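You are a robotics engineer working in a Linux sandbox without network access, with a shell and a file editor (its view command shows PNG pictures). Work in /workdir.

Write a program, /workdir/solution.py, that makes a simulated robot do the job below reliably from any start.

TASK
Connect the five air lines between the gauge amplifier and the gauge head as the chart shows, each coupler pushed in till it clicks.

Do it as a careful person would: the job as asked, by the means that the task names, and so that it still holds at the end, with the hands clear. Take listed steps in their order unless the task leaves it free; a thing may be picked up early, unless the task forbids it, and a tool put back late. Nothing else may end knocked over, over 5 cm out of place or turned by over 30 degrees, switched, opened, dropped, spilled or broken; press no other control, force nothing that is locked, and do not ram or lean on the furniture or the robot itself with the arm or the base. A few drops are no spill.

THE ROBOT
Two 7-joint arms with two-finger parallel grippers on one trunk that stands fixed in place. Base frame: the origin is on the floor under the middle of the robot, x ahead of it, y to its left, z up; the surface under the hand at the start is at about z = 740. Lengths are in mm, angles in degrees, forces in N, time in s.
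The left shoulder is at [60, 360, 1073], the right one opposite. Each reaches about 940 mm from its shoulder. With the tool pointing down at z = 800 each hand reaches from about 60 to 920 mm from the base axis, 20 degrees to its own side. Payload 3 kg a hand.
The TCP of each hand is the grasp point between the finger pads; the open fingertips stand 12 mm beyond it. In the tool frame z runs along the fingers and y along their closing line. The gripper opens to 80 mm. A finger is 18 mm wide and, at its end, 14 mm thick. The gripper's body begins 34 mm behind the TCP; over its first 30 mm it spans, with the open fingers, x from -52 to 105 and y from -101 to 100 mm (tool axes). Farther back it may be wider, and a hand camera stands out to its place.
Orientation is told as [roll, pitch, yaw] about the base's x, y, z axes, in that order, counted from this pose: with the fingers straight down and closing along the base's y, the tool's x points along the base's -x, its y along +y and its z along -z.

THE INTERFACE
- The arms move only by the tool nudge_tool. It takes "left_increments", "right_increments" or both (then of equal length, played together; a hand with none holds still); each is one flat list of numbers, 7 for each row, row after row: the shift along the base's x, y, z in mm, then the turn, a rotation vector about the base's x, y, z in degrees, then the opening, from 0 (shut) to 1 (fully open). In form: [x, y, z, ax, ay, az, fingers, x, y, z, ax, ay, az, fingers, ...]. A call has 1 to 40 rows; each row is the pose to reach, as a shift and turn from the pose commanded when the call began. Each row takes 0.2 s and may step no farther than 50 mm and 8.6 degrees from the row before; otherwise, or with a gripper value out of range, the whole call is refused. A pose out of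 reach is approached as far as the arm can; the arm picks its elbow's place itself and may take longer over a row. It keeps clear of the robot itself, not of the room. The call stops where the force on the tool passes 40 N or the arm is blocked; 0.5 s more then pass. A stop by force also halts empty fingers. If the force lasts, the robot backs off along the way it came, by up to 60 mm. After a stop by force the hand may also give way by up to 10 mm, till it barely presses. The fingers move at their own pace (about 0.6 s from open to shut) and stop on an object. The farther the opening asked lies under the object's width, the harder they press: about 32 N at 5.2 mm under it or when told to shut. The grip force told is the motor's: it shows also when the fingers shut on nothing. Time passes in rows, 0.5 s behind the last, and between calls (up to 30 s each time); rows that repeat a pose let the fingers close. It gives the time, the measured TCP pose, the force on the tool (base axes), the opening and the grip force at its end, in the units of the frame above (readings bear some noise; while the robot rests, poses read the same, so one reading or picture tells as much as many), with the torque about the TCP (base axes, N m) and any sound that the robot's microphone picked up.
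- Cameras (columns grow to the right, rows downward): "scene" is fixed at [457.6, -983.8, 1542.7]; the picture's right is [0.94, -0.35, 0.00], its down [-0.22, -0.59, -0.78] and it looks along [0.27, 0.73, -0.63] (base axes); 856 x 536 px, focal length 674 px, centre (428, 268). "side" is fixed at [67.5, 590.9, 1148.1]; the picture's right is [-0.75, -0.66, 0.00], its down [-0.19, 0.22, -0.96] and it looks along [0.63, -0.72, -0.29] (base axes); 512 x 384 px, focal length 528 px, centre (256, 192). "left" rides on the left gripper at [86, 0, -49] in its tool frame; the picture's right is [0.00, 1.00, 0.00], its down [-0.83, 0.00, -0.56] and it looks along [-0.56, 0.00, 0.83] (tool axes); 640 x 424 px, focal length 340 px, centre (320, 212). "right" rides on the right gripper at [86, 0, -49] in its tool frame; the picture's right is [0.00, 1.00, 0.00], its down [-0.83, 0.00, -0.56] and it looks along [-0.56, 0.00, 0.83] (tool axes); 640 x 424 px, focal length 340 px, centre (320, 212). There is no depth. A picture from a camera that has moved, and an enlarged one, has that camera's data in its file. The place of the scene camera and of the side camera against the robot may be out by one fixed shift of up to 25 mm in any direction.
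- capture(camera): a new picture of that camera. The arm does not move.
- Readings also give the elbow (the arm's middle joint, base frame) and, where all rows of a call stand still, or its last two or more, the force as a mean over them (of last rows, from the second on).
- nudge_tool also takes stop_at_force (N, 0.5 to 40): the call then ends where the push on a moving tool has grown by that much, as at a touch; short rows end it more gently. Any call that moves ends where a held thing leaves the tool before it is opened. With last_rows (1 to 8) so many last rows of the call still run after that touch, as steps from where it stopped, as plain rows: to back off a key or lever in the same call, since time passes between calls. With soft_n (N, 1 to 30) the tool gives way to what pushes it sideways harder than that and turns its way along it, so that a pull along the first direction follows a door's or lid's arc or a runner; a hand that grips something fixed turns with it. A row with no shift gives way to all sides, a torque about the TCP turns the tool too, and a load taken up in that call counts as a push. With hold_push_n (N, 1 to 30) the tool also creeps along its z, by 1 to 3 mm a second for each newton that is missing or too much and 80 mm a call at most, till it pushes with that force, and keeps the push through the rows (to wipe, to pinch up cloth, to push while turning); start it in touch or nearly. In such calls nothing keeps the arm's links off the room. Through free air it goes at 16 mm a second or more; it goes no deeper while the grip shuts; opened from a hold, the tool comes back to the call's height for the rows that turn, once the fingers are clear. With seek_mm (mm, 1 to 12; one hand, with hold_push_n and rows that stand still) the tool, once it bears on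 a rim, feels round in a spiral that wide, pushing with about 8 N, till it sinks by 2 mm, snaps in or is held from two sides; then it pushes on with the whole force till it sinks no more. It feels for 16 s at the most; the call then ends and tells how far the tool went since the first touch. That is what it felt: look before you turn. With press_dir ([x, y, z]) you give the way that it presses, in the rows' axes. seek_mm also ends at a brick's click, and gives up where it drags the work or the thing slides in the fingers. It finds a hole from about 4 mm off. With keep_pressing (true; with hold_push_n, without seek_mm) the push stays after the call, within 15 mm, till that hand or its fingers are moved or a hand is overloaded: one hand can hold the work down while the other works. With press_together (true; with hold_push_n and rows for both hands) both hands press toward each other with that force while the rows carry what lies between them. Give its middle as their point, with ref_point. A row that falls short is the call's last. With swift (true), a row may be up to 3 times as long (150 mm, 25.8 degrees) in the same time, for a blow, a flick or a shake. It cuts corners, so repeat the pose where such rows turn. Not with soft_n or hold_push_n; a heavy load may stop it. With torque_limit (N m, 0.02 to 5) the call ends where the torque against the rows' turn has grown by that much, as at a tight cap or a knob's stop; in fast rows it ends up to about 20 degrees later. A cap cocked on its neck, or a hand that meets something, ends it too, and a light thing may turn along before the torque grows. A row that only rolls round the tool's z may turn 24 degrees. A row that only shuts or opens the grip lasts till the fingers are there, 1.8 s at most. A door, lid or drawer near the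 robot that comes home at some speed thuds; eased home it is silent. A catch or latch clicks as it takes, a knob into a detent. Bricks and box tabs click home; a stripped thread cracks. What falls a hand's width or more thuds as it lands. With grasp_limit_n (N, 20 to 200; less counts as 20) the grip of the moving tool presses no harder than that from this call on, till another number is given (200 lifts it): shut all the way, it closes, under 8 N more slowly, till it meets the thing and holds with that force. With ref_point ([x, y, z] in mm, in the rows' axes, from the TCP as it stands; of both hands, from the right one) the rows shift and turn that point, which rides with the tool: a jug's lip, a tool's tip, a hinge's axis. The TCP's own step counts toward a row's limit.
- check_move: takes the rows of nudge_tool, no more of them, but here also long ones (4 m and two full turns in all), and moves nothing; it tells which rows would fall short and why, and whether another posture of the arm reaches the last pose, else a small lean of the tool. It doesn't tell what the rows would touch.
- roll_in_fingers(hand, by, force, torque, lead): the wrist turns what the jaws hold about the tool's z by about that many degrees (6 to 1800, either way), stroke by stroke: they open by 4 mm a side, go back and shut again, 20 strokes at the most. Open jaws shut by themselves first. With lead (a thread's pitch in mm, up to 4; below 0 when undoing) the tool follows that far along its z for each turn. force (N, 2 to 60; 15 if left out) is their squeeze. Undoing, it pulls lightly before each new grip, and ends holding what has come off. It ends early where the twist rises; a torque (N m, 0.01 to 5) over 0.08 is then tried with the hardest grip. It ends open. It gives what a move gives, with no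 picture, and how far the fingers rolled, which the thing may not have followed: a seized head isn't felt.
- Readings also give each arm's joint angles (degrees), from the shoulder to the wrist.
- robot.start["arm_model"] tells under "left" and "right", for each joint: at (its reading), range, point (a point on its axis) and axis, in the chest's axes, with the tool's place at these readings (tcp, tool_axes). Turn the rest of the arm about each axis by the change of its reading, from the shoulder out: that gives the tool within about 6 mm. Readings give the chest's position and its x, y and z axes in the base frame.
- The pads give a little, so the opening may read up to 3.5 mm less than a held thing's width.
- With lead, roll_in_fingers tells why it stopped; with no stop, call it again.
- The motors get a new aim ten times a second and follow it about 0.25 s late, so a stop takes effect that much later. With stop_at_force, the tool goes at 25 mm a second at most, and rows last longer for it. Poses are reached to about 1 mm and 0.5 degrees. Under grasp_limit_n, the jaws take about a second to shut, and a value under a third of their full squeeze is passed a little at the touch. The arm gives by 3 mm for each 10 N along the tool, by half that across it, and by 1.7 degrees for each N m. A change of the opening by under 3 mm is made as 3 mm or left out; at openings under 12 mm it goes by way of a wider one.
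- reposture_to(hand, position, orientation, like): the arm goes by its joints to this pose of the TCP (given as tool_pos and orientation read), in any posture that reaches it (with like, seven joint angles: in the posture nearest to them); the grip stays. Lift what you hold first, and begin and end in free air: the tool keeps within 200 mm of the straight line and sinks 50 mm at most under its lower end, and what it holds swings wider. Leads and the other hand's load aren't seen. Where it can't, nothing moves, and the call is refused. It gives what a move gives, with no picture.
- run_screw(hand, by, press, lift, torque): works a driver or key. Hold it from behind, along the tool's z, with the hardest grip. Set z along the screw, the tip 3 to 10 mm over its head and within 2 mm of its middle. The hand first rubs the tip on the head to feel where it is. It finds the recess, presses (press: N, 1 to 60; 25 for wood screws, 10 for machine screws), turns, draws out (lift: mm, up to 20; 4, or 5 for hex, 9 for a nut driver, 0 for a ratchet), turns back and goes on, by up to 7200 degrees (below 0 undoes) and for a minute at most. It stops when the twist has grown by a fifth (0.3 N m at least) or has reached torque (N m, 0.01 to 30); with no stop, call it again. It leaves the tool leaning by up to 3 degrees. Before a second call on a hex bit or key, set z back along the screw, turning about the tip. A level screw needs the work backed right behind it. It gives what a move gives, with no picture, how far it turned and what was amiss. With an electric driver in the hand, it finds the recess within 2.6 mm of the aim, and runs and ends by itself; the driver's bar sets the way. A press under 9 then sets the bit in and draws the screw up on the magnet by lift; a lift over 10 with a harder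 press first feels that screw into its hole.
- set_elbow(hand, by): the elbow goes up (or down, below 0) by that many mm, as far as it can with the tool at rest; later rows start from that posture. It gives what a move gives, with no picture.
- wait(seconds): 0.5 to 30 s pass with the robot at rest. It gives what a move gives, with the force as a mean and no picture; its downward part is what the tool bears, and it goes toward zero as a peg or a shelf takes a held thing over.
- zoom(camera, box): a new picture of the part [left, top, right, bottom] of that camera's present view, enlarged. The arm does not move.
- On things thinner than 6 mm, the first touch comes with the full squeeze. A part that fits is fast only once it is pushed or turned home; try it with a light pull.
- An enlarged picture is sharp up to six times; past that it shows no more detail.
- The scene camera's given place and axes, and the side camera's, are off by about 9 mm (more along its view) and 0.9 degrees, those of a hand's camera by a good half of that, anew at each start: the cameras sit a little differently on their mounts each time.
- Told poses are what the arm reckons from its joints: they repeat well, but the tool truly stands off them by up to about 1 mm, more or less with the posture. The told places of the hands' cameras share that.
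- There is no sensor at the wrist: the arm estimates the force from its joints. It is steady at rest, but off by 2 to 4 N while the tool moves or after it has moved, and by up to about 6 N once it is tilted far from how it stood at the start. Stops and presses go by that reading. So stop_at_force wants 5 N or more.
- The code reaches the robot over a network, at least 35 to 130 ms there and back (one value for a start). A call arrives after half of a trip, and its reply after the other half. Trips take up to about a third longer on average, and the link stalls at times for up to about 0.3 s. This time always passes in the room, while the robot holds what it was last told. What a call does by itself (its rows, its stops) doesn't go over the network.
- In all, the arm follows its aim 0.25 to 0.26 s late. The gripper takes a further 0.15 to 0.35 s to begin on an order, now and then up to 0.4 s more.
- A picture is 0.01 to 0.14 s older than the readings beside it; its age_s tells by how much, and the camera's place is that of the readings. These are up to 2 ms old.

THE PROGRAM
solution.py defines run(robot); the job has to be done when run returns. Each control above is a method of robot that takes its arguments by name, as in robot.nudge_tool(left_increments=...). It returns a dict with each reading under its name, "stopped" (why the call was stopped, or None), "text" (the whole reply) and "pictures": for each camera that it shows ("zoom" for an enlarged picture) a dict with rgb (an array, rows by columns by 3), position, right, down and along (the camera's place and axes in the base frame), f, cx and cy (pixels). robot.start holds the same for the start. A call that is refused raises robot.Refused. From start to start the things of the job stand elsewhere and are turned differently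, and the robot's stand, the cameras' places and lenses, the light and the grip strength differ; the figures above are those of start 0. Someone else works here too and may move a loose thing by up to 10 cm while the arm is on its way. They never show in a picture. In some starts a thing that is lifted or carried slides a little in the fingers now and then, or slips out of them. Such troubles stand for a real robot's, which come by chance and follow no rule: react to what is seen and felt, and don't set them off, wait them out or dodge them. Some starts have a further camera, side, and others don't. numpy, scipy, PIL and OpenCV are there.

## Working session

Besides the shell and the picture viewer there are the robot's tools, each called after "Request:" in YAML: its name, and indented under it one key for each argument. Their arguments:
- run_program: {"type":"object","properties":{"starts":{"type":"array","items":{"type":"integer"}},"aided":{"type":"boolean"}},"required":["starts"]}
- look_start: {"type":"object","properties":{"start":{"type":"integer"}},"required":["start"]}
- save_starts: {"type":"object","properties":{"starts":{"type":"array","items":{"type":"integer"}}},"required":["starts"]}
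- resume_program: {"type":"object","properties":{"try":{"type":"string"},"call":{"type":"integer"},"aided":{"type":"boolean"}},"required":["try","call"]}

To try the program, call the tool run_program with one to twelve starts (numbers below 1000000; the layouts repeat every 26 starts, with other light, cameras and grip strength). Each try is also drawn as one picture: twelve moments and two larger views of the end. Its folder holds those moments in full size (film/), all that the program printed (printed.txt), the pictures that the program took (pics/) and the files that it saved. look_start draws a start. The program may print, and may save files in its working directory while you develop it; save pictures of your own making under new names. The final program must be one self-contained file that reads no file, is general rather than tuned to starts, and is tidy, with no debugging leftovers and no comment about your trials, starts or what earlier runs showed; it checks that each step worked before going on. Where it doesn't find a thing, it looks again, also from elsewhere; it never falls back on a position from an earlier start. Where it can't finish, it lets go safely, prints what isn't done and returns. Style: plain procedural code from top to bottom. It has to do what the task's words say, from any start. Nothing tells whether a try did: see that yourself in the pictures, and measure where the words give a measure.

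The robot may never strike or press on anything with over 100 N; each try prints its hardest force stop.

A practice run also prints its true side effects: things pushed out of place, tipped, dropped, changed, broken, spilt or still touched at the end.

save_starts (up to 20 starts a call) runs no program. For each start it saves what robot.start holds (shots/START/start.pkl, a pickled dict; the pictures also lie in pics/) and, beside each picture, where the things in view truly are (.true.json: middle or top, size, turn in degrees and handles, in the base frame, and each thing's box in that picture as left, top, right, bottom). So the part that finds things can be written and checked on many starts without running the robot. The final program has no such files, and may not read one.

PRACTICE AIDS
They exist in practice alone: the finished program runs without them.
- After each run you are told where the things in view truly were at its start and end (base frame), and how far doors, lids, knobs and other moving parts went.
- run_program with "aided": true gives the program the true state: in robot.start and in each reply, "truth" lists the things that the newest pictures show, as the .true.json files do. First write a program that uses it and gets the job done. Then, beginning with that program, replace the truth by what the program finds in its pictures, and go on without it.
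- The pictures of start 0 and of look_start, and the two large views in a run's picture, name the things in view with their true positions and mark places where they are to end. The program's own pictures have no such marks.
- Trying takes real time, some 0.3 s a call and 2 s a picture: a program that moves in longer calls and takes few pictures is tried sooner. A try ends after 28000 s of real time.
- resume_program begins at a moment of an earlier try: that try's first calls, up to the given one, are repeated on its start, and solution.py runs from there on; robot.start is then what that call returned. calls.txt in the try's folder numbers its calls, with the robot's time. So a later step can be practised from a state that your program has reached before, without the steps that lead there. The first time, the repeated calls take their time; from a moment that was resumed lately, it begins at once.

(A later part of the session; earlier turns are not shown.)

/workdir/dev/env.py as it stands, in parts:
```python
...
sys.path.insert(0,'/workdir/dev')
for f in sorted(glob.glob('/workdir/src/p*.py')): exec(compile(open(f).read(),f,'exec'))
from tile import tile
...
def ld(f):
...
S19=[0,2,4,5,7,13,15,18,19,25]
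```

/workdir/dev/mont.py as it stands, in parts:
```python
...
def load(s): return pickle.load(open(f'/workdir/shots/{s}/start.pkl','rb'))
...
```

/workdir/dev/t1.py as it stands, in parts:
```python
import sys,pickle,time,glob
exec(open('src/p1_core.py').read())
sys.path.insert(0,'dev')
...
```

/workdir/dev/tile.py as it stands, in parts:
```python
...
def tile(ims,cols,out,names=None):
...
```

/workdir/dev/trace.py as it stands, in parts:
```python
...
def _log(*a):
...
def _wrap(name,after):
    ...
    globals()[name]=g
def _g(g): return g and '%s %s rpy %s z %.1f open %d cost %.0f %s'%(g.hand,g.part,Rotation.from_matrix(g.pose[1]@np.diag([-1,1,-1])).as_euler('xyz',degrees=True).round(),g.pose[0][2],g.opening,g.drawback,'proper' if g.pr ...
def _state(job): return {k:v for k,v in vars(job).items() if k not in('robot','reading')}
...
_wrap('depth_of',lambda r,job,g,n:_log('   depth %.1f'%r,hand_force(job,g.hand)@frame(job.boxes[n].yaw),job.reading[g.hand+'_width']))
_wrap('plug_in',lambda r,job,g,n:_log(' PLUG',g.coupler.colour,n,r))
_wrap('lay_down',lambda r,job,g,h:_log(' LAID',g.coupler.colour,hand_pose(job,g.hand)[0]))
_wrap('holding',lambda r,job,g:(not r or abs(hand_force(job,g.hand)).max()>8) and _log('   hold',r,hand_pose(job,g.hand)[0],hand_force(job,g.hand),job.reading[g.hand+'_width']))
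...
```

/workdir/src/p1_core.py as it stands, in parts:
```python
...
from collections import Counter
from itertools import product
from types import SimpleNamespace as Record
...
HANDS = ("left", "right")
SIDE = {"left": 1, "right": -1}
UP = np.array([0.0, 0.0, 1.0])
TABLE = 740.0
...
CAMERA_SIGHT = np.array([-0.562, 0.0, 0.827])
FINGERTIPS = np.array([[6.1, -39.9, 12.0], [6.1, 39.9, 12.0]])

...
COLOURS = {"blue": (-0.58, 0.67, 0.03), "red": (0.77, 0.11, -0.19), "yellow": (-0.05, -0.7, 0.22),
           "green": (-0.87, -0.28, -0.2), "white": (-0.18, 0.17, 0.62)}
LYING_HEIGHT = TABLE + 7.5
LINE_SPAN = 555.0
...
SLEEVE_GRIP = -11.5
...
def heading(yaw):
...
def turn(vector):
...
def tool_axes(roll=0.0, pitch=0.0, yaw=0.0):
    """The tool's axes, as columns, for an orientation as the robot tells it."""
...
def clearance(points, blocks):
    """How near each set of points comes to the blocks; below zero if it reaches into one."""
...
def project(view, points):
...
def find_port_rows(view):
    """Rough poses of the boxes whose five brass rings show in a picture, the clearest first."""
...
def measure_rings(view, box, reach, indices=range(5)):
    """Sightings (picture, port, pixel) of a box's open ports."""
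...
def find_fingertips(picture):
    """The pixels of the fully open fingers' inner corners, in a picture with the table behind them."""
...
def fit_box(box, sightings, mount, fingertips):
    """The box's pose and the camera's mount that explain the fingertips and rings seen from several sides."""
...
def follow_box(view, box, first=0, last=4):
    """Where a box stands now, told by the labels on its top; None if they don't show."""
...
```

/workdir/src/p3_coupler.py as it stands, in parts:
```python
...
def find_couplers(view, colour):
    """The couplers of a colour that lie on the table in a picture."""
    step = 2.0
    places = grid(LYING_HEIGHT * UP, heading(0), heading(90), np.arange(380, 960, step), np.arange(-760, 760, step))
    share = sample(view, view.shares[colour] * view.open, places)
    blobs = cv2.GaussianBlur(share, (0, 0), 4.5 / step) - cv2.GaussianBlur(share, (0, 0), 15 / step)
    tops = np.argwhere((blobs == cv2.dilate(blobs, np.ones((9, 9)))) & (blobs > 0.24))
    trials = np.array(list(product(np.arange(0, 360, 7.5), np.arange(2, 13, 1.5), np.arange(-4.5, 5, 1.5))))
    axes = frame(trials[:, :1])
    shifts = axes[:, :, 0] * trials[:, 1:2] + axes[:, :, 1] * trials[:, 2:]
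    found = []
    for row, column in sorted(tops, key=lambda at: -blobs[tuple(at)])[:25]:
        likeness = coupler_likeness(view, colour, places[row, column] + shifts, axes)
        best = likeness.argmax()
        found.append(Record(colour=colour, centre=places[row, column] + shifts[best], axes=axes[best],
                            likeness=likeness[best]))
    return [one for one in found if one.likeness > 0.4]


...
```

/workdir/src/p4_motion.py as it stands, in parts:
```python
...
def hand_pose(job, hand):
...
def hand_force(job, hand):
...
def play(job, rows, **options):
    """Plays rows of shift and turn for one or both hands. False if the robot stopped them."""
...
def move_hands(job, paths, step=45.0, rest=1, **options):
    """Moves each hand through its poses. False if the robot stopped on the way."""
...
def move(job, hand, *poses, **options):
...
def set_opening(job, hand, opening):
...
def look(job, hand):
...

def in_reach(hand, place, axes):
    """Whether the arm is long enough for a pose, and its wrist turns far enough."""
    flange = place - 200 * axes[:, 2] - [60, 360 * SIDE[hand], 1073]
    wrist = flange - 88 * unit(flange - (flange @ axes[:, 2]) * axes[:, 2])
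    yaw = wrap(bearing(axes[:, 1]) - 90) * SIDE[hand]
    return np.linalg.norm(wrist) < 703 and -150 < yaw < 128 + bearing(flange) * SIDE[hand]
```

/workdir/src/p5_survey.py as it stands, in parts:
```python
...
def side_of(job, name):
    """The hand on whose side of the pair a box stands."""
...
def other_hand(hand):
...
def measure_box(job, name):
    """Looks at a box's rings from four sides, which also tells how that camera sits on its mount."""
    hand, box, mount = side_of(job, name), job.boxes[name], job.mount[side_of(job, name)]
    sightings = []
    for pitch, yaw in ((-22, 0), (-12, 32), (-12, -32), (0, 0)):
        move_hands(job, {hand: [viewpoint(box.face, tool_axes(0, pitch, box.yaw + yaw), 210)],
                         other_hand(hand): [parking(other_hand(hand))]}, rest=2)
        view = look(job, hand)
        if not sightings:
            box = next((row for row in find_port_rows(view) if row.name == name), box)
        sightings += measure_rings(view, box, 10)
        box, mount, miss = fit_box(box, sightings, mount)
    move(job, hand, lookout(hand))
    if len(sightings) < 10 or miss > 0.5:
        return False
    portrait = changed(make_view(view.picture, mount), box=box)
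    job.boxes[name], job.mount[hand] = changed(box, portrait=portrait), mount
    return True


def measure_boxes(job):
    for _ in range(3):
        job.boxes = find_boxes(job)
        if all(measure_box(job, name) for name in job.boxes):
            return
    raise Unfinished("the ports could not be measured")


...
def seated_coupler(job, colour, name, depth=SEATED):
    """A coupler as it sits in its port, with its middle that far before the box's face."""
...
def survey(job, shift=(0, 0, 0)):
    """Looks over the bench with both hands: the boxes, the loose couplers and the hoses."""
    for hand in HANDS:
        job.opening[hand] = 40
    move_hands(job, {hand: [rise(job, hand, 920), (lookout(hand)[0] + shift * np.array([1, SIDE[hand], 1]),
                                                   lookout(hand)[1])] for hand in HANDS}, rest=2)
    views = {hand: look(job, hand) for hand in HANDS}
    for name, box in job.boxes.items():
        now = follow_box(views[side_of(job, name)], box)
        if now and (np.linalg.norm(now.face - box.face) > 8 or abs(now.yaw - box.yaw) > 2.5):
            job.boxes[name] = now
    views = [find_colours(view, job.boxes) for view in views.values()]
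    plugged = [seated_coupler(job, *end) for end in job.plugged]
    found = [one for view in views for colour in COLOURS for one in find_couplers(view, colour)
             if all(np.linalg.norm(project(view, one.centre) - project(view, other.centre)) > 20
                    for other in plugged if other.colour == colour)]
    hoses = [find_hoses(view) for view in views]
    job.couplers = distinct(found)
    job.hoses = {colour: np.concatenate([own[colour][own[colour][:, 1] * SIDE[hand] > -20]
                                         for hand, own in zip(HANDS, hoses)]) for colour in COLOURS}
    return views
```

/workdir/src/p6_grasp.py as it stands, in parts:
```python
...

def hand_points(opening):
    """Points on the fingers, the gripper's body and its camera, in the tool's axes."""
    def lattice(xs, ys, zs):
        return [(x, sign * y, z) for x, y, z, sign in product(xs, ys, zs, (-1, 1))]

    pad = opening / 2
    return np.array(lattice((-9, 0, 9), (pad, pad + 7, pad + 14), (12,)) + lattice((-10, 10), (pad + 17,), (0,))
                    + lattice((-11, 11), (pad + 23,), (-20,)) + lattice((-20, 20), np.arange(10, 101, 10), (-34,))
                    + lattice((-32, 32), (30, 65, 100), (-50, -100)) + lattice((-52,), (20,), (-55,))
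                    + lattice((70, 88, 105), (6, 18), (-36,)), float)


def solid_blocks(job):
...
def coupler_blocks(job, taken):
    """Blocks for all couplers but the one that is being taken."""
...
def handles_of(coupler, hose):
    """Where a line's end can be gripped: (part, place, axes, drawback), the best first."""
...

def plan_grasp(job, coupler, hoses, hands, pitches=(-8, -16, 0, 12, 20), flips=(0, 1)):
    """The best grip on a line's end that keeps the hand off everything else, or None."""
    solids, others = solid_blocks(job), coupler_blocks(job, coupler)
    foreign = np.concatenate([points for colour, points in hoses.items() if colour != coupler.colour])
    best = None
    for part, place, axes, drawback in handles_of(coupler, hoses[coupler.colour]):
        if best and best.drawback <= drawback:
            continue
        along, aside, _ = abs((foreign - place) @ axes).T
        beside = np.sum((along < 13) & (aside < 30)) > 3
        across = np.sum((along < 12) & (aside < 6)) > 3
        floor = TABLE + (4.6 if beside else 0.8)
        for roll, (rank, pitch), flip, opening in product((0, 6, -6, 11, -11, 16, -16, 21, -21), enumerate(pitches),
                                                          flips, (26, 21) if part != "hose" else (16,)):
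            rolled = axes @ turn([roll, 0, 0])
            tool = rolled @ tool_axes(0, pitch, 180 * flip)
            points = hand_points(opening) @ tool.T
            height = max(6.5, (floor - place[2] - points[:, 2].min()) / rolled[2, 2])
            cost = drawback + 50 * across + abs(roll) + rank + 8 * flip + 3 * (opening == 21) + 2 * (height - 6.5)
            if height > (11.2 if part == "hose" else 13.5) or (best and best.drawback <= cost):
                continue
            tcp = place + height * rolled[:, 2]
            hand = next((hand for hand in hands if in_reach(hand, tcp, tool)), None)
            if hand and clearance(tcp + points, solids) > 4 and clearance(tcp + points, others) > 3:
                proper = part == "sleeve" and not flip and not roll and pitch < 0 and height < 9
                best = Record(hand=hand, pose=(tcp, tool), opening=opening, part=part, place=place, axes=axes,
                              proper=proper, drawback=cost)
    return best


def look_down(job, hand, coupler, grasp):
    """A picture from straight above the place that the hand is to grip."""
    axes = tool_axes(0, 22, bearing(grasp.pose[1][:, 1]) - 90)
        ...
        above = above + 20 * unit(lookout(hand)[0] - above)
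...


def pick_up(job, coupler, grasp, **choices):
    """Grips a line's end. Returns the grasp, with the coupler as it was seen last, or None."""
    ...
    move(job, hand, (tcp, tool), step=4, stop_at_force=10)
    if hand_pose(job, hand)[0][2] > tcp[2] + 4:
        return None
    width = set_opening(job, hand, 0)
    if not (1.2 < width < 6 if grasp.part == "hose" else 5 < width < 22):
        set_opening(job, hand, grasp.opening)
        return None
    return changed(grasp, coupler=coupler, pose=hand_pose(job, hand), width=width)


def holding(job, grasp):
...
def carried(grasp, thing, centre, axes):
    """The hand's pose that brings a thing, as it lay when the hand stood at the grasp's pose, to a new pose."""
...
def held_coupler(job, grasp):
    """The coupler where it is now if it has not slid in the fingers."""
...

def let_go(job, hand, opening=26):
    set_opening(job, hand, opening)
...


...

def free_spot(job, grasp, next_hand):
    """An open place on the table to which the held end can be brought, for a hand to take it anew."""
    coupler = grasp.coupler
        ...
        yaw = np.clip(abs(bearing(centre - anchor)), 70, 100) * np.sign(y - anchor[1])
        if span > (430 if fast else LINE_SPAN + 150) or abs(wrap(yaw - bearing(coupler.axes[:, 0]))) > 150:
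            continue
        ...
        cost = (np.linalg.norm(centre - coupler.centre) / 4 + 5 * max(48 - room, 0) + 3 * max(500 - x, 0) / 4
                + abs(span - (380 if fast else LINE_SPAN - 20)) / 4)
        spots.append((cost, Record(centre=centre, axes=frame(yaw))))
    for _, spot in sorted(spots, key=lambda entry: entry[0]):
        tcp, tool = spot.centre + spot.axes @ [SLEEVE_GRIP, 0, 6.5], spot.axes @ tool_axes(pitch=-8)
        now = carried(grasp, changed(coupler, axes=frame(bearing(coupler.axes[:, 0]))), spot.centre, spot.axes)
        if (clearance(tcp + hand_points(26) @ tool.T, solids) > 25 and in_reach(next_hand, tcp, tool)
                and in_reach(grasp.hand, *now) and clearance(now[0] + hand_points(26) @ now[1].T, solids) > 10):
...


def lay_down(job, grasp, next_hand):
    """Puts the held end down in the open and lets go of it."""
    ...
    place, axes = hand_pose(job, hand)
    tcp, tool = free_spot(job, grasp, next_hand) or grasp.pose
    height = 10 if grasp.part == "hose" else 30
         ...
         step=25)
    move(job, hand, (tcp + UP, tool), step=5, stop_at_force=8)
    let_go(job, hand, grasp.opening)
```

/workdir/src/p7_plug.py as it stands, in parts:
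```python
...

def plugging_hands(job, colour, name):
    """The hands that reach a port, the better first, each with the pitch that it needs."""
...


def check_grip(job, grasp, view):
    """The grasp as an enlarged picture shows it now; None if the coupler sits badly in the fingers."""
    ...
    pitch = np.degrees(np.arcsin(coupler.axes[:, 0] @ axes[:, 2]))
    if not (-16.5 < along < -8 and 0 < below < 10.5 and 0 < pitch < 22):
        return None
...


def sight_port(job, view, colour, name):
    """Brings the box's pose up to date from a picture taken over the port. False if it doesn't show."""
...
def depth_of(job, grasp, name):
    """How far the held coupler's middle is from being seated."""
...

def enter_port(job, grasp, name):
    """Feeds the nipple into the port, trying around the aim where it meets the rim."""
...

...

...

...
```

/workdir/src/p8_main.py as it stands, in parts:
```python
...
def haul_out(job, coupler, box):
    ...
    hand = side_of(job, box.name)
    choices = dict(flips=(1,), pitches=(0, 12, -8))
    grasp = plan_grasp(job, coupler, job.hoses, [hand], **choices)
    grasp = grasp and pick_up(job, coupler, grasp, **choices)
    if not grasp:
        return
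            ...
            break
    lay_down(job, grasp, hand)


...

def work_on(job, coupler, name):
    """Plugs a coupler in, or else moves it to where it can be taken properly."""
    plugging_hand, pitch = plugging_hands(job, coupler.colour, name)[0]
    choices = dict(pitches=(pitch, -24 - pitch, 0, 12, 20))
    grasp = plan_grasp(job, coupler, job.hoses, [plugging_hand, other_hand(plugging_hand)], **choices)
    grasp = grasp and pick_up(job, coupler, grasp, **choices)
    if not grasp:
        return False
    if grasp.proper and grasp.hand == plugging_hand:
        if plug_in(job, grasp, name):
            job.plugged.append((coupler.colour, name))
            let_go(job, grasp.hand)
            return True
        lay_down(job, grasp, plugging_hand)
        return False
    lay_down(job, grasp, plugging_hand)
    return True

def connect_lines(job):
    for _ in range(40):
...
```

```bash
cd /workdir && python3 - <<'E'
import re
def edit(f,*pairs):
    s=open('/workdir/src/'+f).read()
    for a,b in pairs:
        assert a in s,(f,a)
        s=s.replace(a,b)
    open('/workdir/src/'+f,'w').write(s)
def between(f,a,b,new):
    s=open('/workdir/src/'+f).read(); i=s.index(a); j=s.index(b,i) if b else len(s)
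    open('/workdir/src/'+f,'w').write(s[:i]+new+s[j:])
open('/workdir/dev/ed.py','w').write('''
def edit(f,*pairs):
    s=open('/workdir/src/'+f).read()
    for a,b in pairs:
        assert a in s,(f,a)
        s=s.replace(a,b)
    open('/workdir/src/'+f,'w').write(s)
def between(f,a,b,new):
    s=open('/workdir/src/'+f).read(); i=s.index(a); j=s.index(b,i) if b else len(s)
    open('/workdir/src/'+f,'w').write(s[:i]+new+s[j:])
''')
edit('p1_core.py',('''FINGERTIPS =''','''EASY_POSTURE = [6, -6, 4, 111, 2, 83, 9]
FINGERTIPS ='''))
edit('p3_coupler.py',("one.likeness > 0.4]","one.likeness > 0.42]"))
edit('p4_motion.py',("np.linalg.norm(wrist) < 703","np.linalg.norm(wrist) < 707"),
('''def in_reach(''','''def unwind(job, hand):
    """Brings an arm whose shoulder has wound itself up back to an easy posture."""
    if abs(job.reading[hand + "_joint angles"][0]) > 35:
        job.reading = job.robot.reposture_to(hand=hand, position=job.reading[hand + "_tool_pos"],
                                             orientation=job.reading[hand + "_orientation"], like=EASY_POSTURE)


def in_reach('''))
edit('p5_survey.py',('''        if not sightings:
            box = next((row for row in find_port_rows(view) if row.name == name), box)
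        sightings += measure_rings(view, box, 10)
        box, mount, miss = fit_box(box, sightings, mount)
''','''        if not sightings:
            box = next((row for row in find_port_rows(view) if row.name == name), box)
        sightings += measure_rings(view, box, 10)
        if sightings:
            box, mount, miss = fit_box(box, sightings, mount, job.fingertips[hand])
'''),('''def measure_boxes(job):
''','''def measure_boxes(job):
    move_hands(job, {hand: [(np.array([560, 300 * SIDE[hand], 1020]), tool_axes(pitch=32))] for hand in HANDS})
    job.fingertips = {hand: find_fingertips(look(job, hand).picture) for hand in HANDS}
'''),('''    for hand in HANDS:
        job.opening[hand] = 40
''','''    job.opening = {hand: 20 for hand in HANDS}
'''),('''    views = {hand: look(job, hand) for hand in HANDS}
''','''    for hand in HANDS:
        unwind(job, hand)
    views = {hand: look(job, hand) for hand in HANDS}
'''),("project(view, other.centre)) > 20","project(view, other.centre)) > 24"))
between('p6_grasp.py','def plan_grasp','def look_down','''def plan_grasp(job, coupler, hoses, hands, posture=None, flips=(0, 1)):
    """The best grip on a line's end that keeps the hand off everything else, or None.

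    A grip is proper if the coupler can be plugged in with it, in the posture given.
    """
    solids, others = solid_blocks(job), coupler_blocks(job, coupler)
    foreign = np.concatenate([points for colour, points in hoses.items() if colour != coupler.colour])
    pitches = (0, -8, 12, 20) + ((posture.pitch,) if posture else ())
    best = None
    for part, place, axes, drawback in handles_of(coupler, hoses[coupler.colour]):
        if best and best.cost <= drawback:
            continue
        along, aside, _ = abs((foreign - place) @ axes).T
        across = np.sum((along < 12) & (aside < 6)) > 3 and place[2] < LYING_HEIGHT + 2
        for opening, roll, pitch, flip, hand in product((16,) if part == "hose" else (26, 21),
                                                        (0, 6, -6, 11, -11, 16, -16, 21, -21), pitches, flips, hands):
            beside = np.sum((along < 12) & (aside < opening / 2 + 16)) > 3
            rolled = axes @ turn([roll, 0, 0])
            tool = rolled @ tool_axes(0, pitch, 180 * flip)
            points = hand_points(opening) @ tool.T
            height = max(6.5, (TABLE + (4.6 if beside else 0.8) - place[2] - points[:, 2].min()) / rolled[2, 2])
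            proper = bool(posture) and height < 9 and (part, hand, roll, pitch, flip) == (
                "sleeve", posture.hand, 0, posture.pitch, 0)
            cost = (drawback + 50 * across + 12 * (not proper) + abs(roll) + abs(pitch) / 8 + 8 * flip
                    + 3 * (opening == 21) + 2 * (height - 6.5) + 5 * (hand != hands[0]))
            if height > (11.4 if part == "hose" else 13.5) or (best and best.cost <= cost):
                continue
            tcp = place + height * rolled[:, 2]
            if in_reach(hand, tcp, tool) and clearance(tcp + points, solids) > 4 and clearance(tcp + points, others) > 3:
                best = Record(hand=hand, pose=(tcp, tool), opening=opening, part=part, place=place, proper=proper,
                              cost=cost)
    return best


''')
edit('p6_grasp.py',('''def hand_points(opening):''','''@lru_cache
def hand_points(opening):'''),
('''    if hand_pose(job, hand)[0][2] > tcp[2] + 4:
        return None
    width = set_opening(job, hand, 0)
    if not (1.2 < width < 6 if grasp.part == "hose" else 5 < width < 22):
        set_opening(job, hand, grasp.opening)
        return None
''','''    width = set_opening(job, hand, 0) if hand_pose(job, hand)[0][2] < tcp[2] + 4 else 0
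    if not (1.2 < width < 6 if grasp.part == "hose" else 5 < width < 22):
        let_go(job, hand, grasp.opening)
        return None
'''),("def let_go(job, hand, opening=26):","def let_go(job, hand, opening):"),
("(430 if fast else LINE_SPAN + 150)","(460 if fast else LINE_SPAN + 150)"),("(380 if fast else LINE_SPAN - 20)) / 4)","(435 if fast else LINE_SPAN - 10)) / 3)"),
("def free_spot(job, grasp, next_hand):","def free_spot(job, grasp, posture):"),
("spot.axes @ tool_axes(pitch=-8)","spot.axes @ tool_axes(pitch=posture.pitch)"),("in_reach(next_hand, tcp, tool)","in_reach(posture.hand, tcp, tool)"),
("for a hand to take it anew.","to be taken anew in a posture."),
("def lay_down(job, grasp, next_hand):","def lay_down(job, grasp, posture):"),("free_spot(job, grasp, next_hand) or","free_spot(job, grasp, posture) or"),
('''    move(job, hand, (tcp + UP, tool), step=5, stop_at_force=8)''','''    move(job, hand, (tcp + 10 * UP, tool), rest=0)
    move(job, hand, (tcp + UP, tool), step=4, stop_at_force=10)'''))
edit('p1_core.py',("from itertools","from functools import lru_cache\nfrom itertools"))
between('p7_plug.py','def plugging_hands','def check_grip','''def plugging_posture(job, colour, name):
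    """The hand for a port, its pitch, its roll about the port's axis and how far it can twist from there."""
    seat, solids, own = seated_coupler(job, colour, name), solid_blocks(job), side_of(job, name)

    def fits(posture):
        for roll in posture.roll + posture.twist * np.array([-1, 0, 1]):
            rolled = seat.axes @ turn([roll, 0, 0])
            tcp, tool = seat.centre + rolled @ [SLEEVE_GRIP + 2, 0, 6.5], rolled @ tool_axes(pitch=posture.pitch)
            if not in_reach(posture.hand, tcp, tool) or clearance(tcp + hand_points(16) @ tool.T, solids) < 2.5:
                return False
        return True

    postures = [Record(hand=hand, pitch=pitch, roll=roll, twist=twist) for hand, pitch, roll, twist
                in product(HANDS, (-8, -15, -21), range(-20, 21, 4), (12, 9, 6, 3))]
    postures.sort(key=lambda one: 20 * (one.hand != own) + (one.pitch + 8) ** 2 / 8 + abs(one.roll) / 2 - 4 * one.twist)
    return next(filter(fits, postures), None)


''')
edit('p7_plug.py',("0 < pitch < 22","0 < pitch < 28"))
between('p7_plug.py','def enter_port',None,'''def enter_port(job, grasp, name, posture):
    """Feeds the nipple into the port, trying around the aim where it meets the rim."""
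    hand, seat = grasp.hand, seated_coupler(job, grasp.coupler.colour, name)

    def pose(*offset):
        return carried(grasp, grasp.coupler, seat.centre + seat.axes @ offset, seat.axes @ turn([posture.roll, 0, 0]))

    path = [pose(-26, 0, 30), pose(-20, 0, 0)]
    for aside, up in ((0, 0), (0, 3), (0, -3), (3.5, 0), (-3.5, 0)):
        move(job, hand, *path, pose(-18, aside, up), step=20, rest=2)
        if not holding(job, grasp):
            return False
        free = hand_force(job, hand)
        for short in (10.5, 7.5, 4.5):
            move(job, hand, pose(-short, aside, up), step=3)
            if (free - hand_force(job, hand)) @ seat.axes[:, 0] > 9:
                break
        if depth_of(job, grasp, name) < 10.5:
            return True
        path = [pose(-18, aside, up)]
    return False


def push_home(job, grasp, name, posture, snaps):
    """Presses the coupler in, turning it a little to and fro, till it clicks."""
    hand, ahead = grasp.hand, heading(job.boxes[name].yaw)
    angles = posture.twist * np.array([0.5, 1, 0.5, 0, -0.5, -1, -0.5, 0, 0])
    for push in (12, 12, 12, 12, 13, 14, 14, 15, 16, 16, 17, 17):
        clicked = job.snaps > snaps
        offset = held_coupler(job, grasp).centre - hand_pose(job, hand)[0]
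        done = play(job, {hand: [np.r_[0, 0, 0, angle * ahead] for angle in angles]}, hold_push_n=push,
                    press_dir=ahead.tolist(), ref_point=(offset - (offset @ ahead) * ahead).tolist())
        if depth_of(job, grasp, name) < -8 or clicked or not done or not holding(job, grasp):
            break
    return job.snaps > snaps


def plug_in(job, grasp, name, posture):
    """Carries the held coupler to its port and pushes it home. True once it has clicked."""
    hand, colour = grasp.hand, grasp.coupler.colour
    index = job.chart.ports[colour][name]
    place, axes = hand_pose(job, hand)
    path = [(place + 20 * UP - 5 * grasp.coupler.axes[:, 0], axes)]
    for aside in np.array([24, -24, 42]) * (1 if index > 2 else -1):
        seat = seated_coupler(job, colour, name)
        over = carried(grasp, grasp.coupler, seat.centre + seat.axes @ [-26, aside, 105], seat.axes)
        if not move(job, hand, *path, over, step=25, rest=2) or not holding(job, grasp):
            return False
        path = []
        view = look(job, hand)
        if sight_port(job, view, colour, name):
            break
    else:
        return False
    grasp = check_grip(job, grasp, view)
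    if not grasp:
        return False
    snaps = job.snaps
    if enter_port(job, grasp, name, posture) and push_home(job, grasp, name, posture, snaps):
        return True
    place, axes = hand_pose(job, hand)
    move(job, hand, (place - 25 * seat.axes[:, 0], axes), (place + seat.axes @ [-35, 0, 40], axes), step=6)
    return False
''')
between('p8_main.py','def work_on','def connect_lines','''def work_on(job, coupler, name):
    """Plugs a coupler in, or else moves it to where it can be taken properly. False if that went amiss."""
    posture = plugging_posture(job, coupler.colour, name)
    grasp = posture and plan_grasp(job, coupler, job.hoses, [posture.hand, other_hand(posture.hand)], posture)
    grasp = grasp and pick_up(job, coupler, grasp, posture=posture)
    if not grasp:
        return False
    if grasp.proper and plug_in(job, grasp, name, posture):
        job.plugged.append((coupler.colour, name))
        let_go(job, grasp.hand, 24)
        return True
    lay_down(job, grasp, posture)
    return not grasp.proper


''')
edit('p8_main.py',('''    choices = dict(flips=(1,), pitches=(0, 12, -8))
    grasp = plan_grasp(job, coupler, job.hoses, [hand], **choices)
    grasp = grasp and pick_up(job, coupler, grasp, **choices)
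''','''    grasp = plan_grasp(job, coupler, job.hoses, [hand], flips=(1,))
    grasp = grasp and pick_up(job, coupler, grasp, flips=(1,))
'''),("    lay_down(job, grasp, hand)\n","    lay_down(job, grasp, Record(hand=hand, pitch=-8))\n"))
s=open('dev/trace.py').read()
s=s.replace("g.drawback","g.cost").replace("lambda r,job,g,n:_log(' PLUG'","lambda r,job,g,n,p:_log(' PLUG'").replace("_wrap('lay_down'","_wrap('plugging_posture',lambda r,job,c,n:_log(' posture',c,n,r and list(vars(r).values())))\n_wrap('lay_down'")
open('dev/trace.py','w').write(s)
E
cat > dev/q1.py <<'E'
exec(open('/workdir/dev/env.py').read())
J=Record(**pickle.load(open('runs/021_start23/001_survey.pkl','rb'))['job'])
def show(J):
    print([ (lambda p:p and (p.hand[0],p.pitch,p.roll,p.twist))(plugging_posture(J,c,n)) for n in ('amplifier','gauge head') for c in sorted(COLOURS,key=lambda c:J.chart.ports[c][n])])
show(J)
for s in S19:
    if s==2: continue
    J.boxes=ld(f'runs/019_start{s}/rC.pkl')['boxes']; print(s,end=' '); show(J)
for f in sorted(glob.glob('runs/021_start23/*port.pkl')):
    d=pickle.load(open(f,'rb')); v=d['views'][0]; c,n=d['end']; b=d['job']['boxes'][n]; i=J.chart.ports[c][n]
    r=follow_box(v,b,max(i-1,0),min(i+1,4)); print(f[-12:],r and (r.face-b.face,r.yaw-b.yaw),len(measure_rings(v,b,8,[i])))
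tile([pickle.load(open(f'runs/021_start23/{k}_port.pkl','rb'))['views'][0].rgb[...,::-1] for k in ('023','032','064','018')],2,'dev/v/c1.png')
E
python3 dev/q1.py
```

```text
[('l', -8, 0, 12), ('l', -8, 0, 12), ('l', -8, 0, 12), ('l', -15, -12, 12), ('l', -15, -20, 12), ('r', -8, 0, 12), ('r', -8, 0, 12), ('r', -8, 0, 12), ('r', -8, 0, 12), ('r', -8, 0, 12)]
0 [('l', -8, 0, 12), ('l', -8, 0, 12), ('l', -15, -4, 12), ('l', -15, -20, 12), ('r', -15, -8, 12), ('r', -15, 0, 12), ('r', -8, 0, 12), ('r', -8, 0, 12), ('r', -8, 0, 12), ('r', -8, 0, 12)]
4 [('l', -8, 0, 12), ('l', -8, 0, 12), ('l', -8, 0, 12), ('l', -8, 0, 12), ('l', -15, -12, 12), ('r', -15, 0, 12), ('r', -8, 0, 12), ('r', -8, 0, 12), ('r', -8, 0, 12), ('r', -8, 0, 12)]
5 [('l', -8, 0, 12), ('l', -8, 0, 12), ('l', -8, 0, 12), ('l', -15, -8, 12), ('l', -15, -8, 12), ('r', -8, 0, 12), ('r', -8, 0, 12), ('r', -8, 0, 12), ('r', -8, 0, 12), ('r', -8, 0, 12)]
7 [('l', -8, 0, 12), ('l', -8, 0, 12), ('l', -8, 0, 12), ('l', -15, -12, 12), ('l', -15, -12, 12), ('r', -8, 0, 12), ('r', -8, 0, 12), ('r', -8, 0, 12), ('r', -8, 0, 12), ('r', -8, 0, 12)]
13 [('l', -8, 0, 12), ('l', -8, 0, 12), ('l', -8, 0, 12), ('l', -15, -12, 12), ('l', -15, -12, 12), ('r', -8, 0, 12), ('r', -8, 0, 12), ('r', -8, 0, 12), ('r', -8, 0, 12), ('r', -8, 0, 12)]
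15 [('l', -8, 0, 12), ('l', -8, 0, 12), ('l', -8, 0, 12), ('l', -15, -8, 12), ('l', -15, -8, 12), ('r', -8, 0, 12), ('r', -8, 0, 12), ('r', -8, 0, 12), ('r', -8, 0, 12), ('r', -8, 0, 12)]
18 [('l', -8, 0, 12), ('l', -8, 0, 12), ('l', -8, 0, 12), ('l', -15, -16, 12), ('l', -15, -16, 12), ('r', -8, 0, 12), ('r', -8, 0, 12), ('r', -8, 0, 12), ('r', -8, 0, 12), ('r', -8, 0, 12)]
19 [('l', -8, 0, 12), ('l', -8, 0, 12), ('l', -8, 0, 12), ('l', -15, -12, 12), ('l', -15, -12, 12), ('r', -8, 0, 12), ('r', -8, 0, 12), ('r', -8, 0, 12), ('r', -8, 0, 12), ('r', -8, 0, 12)]
25 [('l', -8, 0, 12), ('l', -8, 0, 12), ('l', -8, 0, 12), ('l', -15, -12, 12), ('l', -15, -12, 12), ('r', -8, 0, 12), ('r', -8, 0, 12), ('r', -8, 0, 12), ('r', -8, 0, 12), ('r', -8, 0, 12)]
004_port.pkl (array([0.6, 0.2, 0. ]), np.float64(0.0)) 1
018_port.pkl (array([-0.7, -0.4,  0. ]), np.float64(0.0)) 1
023_port.pkl (array([-0.1,  0.1,  0. ]), np.float64(-0.5)) 0
024_port.pkl (array([ 0.1, -0.1,  0. ]), np.float64(-0.5)) 1
032_port.pkl (array([0.5, 0.1, 0. ]), np.float64(0.0)) 0
033_port.pkl (array([ 0.2, -0. ,  0. ]), np.float64(0.0)) 1
047_port.pkl (array([-0.2, -0.2,  0. ]), np.float64(-0.5)) 1
064_port.pkl (array([4.5, 0.4, 0. ]), np.float64(2.5)) 1
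```

View /workdir/dev/v/c1.png

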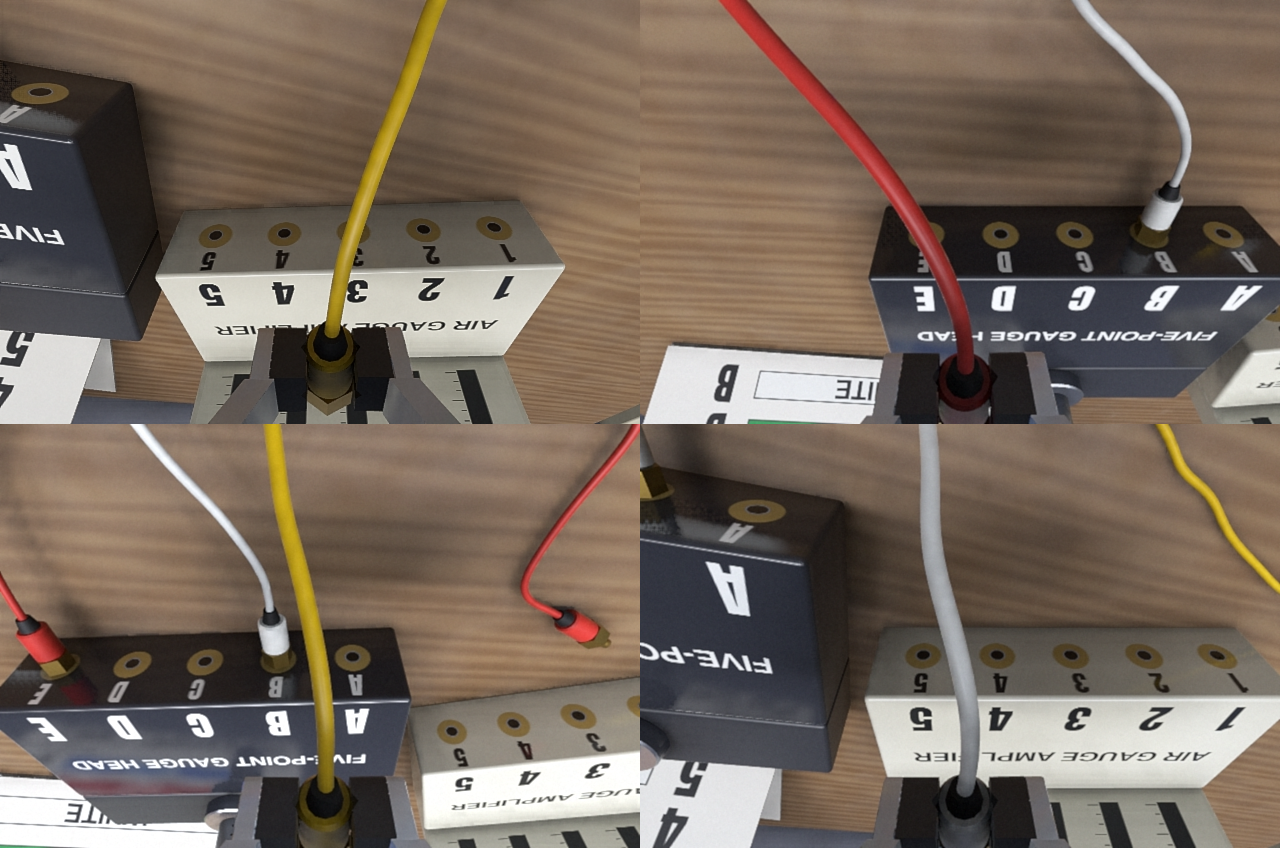

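```bash
cd /workdir; ls; ls src dev runs | head -120; wc -l src/*; cat mk.sh; cat dev/trace.py; cat dev/ed.py
```

```text
__pycache__
dev
mk.sh
pics
runs
shots
solution.py
src
start0
dev:
base.py
base2.py
c1.py
c2.py
c3.py
dbg.py
e1.py
e10.py
e11.py
e12.py
e13.py
e14.py
e15.py
e16.py
e17.py
e2.py
e3.py
e4.py
e5.py
e6.py
e7.py
e8.py
e9.py
ed.py
env.py
f1.py
f2.py
f3.py
g1.py
g2.py
h1.py
h2.py
k1.py
k2.py
k3.py
k4.py
l1.py
m21.pkl
mont.py
mounts7.pkl
o1.py
q1.py
rg.py
t1.py
t2.py
t3.py
t4.py
t5.py
tile.py
trace.py
truth.py
v

runs:
003_start3
004_start3
005_start3
006_start15
006_start19
006_start7
007_start0
007_start1
007_start13
007_start15
007_start17
007_start18
007_start2
007_start21
007_start4
007_start5
007_start7
007_start9
008_start3
009_start3
010_start1
010_start17
010_start2
010_start27
010_start28
010_start29
010_start35
010_start9
011_start1
012_start1
013_start1
014_start1
015_start1
016_start1
017_start1
018_start1
018_start17
018_start21
018_start27
018_start28
018_start29
018_start35
018_start9
019_start0
019_start13
019_start15
019_start18
019_start19
019_start2
019_start25
019_start4
019_start5
019_start7
020_start23
021_start23

src:
p1_core.py
p2_chart.py
p3_coupler.py
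p4_motion.py
p5_survey.py
p6_grasp.py
p7_plug.py
p8_main.py
  282 src/p1_core.py
   74 src/p2_chart.py
  153 src/p3_coupler.py
  112 src/p4_motion.py
   98 src/p5_survey.py
  202 src/p6_grasp.py
  125 src/p7_plug.py
  101 src/p8_main.py
 1147 total
#!/bin/sh
cd /workdir; cat src/p*.py "$@" > solution.py; python3 -m py_compile solution.py


# ======== development tracing (not part of the final program)
import pickle as _pk, time as _time
np.set_printoptions(precision=1,suppress=True,linewidth=250)
_S=Record(n=0,truth=None,job=None,log=open('log.txt','w'),t0=_time.time())
def _log(*a):
    print('%6.1f'%_S.job.reading['time'] if _S.job else '',*a,file=_S.log,flush=True)
def _keep(name,**kw):
    _S.n+=1; _pk.dump(dict(truth=_S.truth,read={k:v for k,v in _S.job.reading.items() if k not in('pictures','arm_model')},**kw),open('%03d_%s.pkl'%(_S.n,name),'wb')); return _S.n
class _Robot:
    def __init__(s,r): s.r=r; s.start=r.start; s.Refused=r.Refused; s.calls=0
    def __getattr__(s,k):
        def f(**kw):
            L=getattr(s.r,k)(**kw); s.calls+=1
            if L.get('truth') and k=='capture': _S.truth=L['truth']
            if L.get('stopped'): _log('   STOP',str(L['stopped'])[:100])
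            for l in L['text'].split('\n'):
                if 'heard' in l or 'short' in l: _log('   TEXT',l[:160])
            return L
        return f
def _err(c):
    T=[t for t in _S.truth or [] if t['name']==c.colour+' coupler']
    if not T: return ''
    t=min(T,key=lambda t:np.linalg.norm(c.centre-t['centre']))
    return 'err %s yaw %.0f tilt %.0f/%.0f'%((c.centre-t['centre'])@c.axes,(bearing(c.axes[:,0])-t['yaw'])%180-90,np.degrees(np.arcsin(c.axes[2,0])),t['tilt']-90)
def _slim(v): return Record(picture=v.picture,eye=v.eye,axes=v.axes,focal=v.focal,middle=v.middle,rgb=v.rgb)
def _wrap(name,after):
    f=globals()[name]
    def g(*a,**k):
        if a and hasattr(a[0],'robot'): _S.job=a[0]
        r=f(*a,**k); after(r,*a,**k); return r
    globals()[name]=g
def _g(g): return g and '%s %s rpy %s z %.1f open %d cost %.0f %s'%(g.hand,g.part,Rotation.from_matrix(g.pose[1]@np.diag([-1,1,-1])).as_euler('xyz',degrees=True).round(),g.pose[0][2],g.opening,g.cost,'proper' if g.proper else '')
def _state(job): return {k:v for k,v in vars(job).items() if k not in('robot','reading')}
_wrap('measure_box',lambda r,job,n:_log('box',n,r,job.boxes[n].face,'%.1f %.1f'%(job.boxes[n].yaw,job.boxes[n].slope*176)))
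_wrap('find_chart',lambda r,job:_log('chart',[(c[0],*p.values()) for c,p in r.ports.items()]))
_wrap('survey',lambda r,job,*a,**k:_log('SURVEY #%d call %d'%(_keep('survey',views=[_slim(v) for v in r],job=_state(job)),job.robot.calls),len(job.plugged),'in;',*['%s(%d,%d,%d|%.1f)'%(c.colour[0],*c.centre[:2],bearing(c.axes[:,0]),c.likeness) for c in sorted(job.couplers,key=lambda c:c.colour)]))
_wrap('fit_coupler',lambda r,c,views,spread,in_hand=False:_log('  fit #%d'%_keep('hand' if in_hand else 'fit%d'%len(views),guess=c,views=[_slim(v) for v in views],result=r),'hand' if in_hand else len(views),r.colour,r.centre,'d',(r.centre-c.centre)@c.axes,'c %.2f'%r.contrast,_err(r)))
_wrap('plan_grasp',lambda r,*a,**k:_log('  plan',_g(r)))
_wrap('pick_up',lambda r,job,c,*a,**k:_log(' pick',c.colour,r and 'width %.1f z %.1f'%(r.width,r.pose[0][2])))
_wrap('sight_port',lambda r,job,v,c,n:_log('  port #%d'%_keep('port',views=[_slim(v)],job=_state(job),end=(c,n)),c,n,r,job.boxes[n].face))
_wrap('check_grip',lambda r,job,g,v:_log('  grip',job.reading[g.hand+'_width'],r and ((r.pose[0]-r.coupler.centre)@r.coupler.axes,round(float(np.degrees(np.arcsin(r.coupler.axes[:,0]@r.pose[1][:,2]))),1))))
_wrap('depth_of',lambda r,job,g,n:_log('   depth %.1f'%r,hand_force(job,g.hand)@frame(job.boxes[n].yaw),job.reading[g.hand+'_width']))
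_wrap('plug_in',lambda r,job,g,n,p:_log(' PLUG',g.coupler.colour,n,r))
_wrap('plugging_posture',lambda r,job,c,n:_log(' posture',c,n,r and list(vars(r).values())))
_wrap('lay_down',lambda r,job,g,h:_log(' LAID',g.coupler.colour,hand_pose(job,g.hand)[0]))
_wrap('holding',lambda r,job,g:(not r or abs(hand_force(job,g.hand)).max()>8) and _log('   hold',r,hand_pose(job,g.hand)[0],hand_force(job,g.hand),job.reading[g.hand+'_width']))
_run=run
def run(robot):
    try: _run(_Robot(robot))
    finally:
        j=_S.job; print('plugged',len(j.plugged),'failures',{k[0][0]+k[1][0]:v for k,v in j.failures.items() if v},'real %.0f'%(_time.time()-_S.t0))

def edit(f,*pairs):
    s=open('/workdir/src/'+f).read()
    for a,b in pairs:
        assert a in s,(f,a)
        s=s.replace(a,b)
    open('/workdir/src/'+f,'w').write(s)
def between(f,a,b,new):
    s=open('/workdir/src/'+f).read(); i=s.index(a); j=s.index(b,i) if b else len(s)
    open('/workdir/src/'+f,'w').write(s[:i]+new+s[j:])
```

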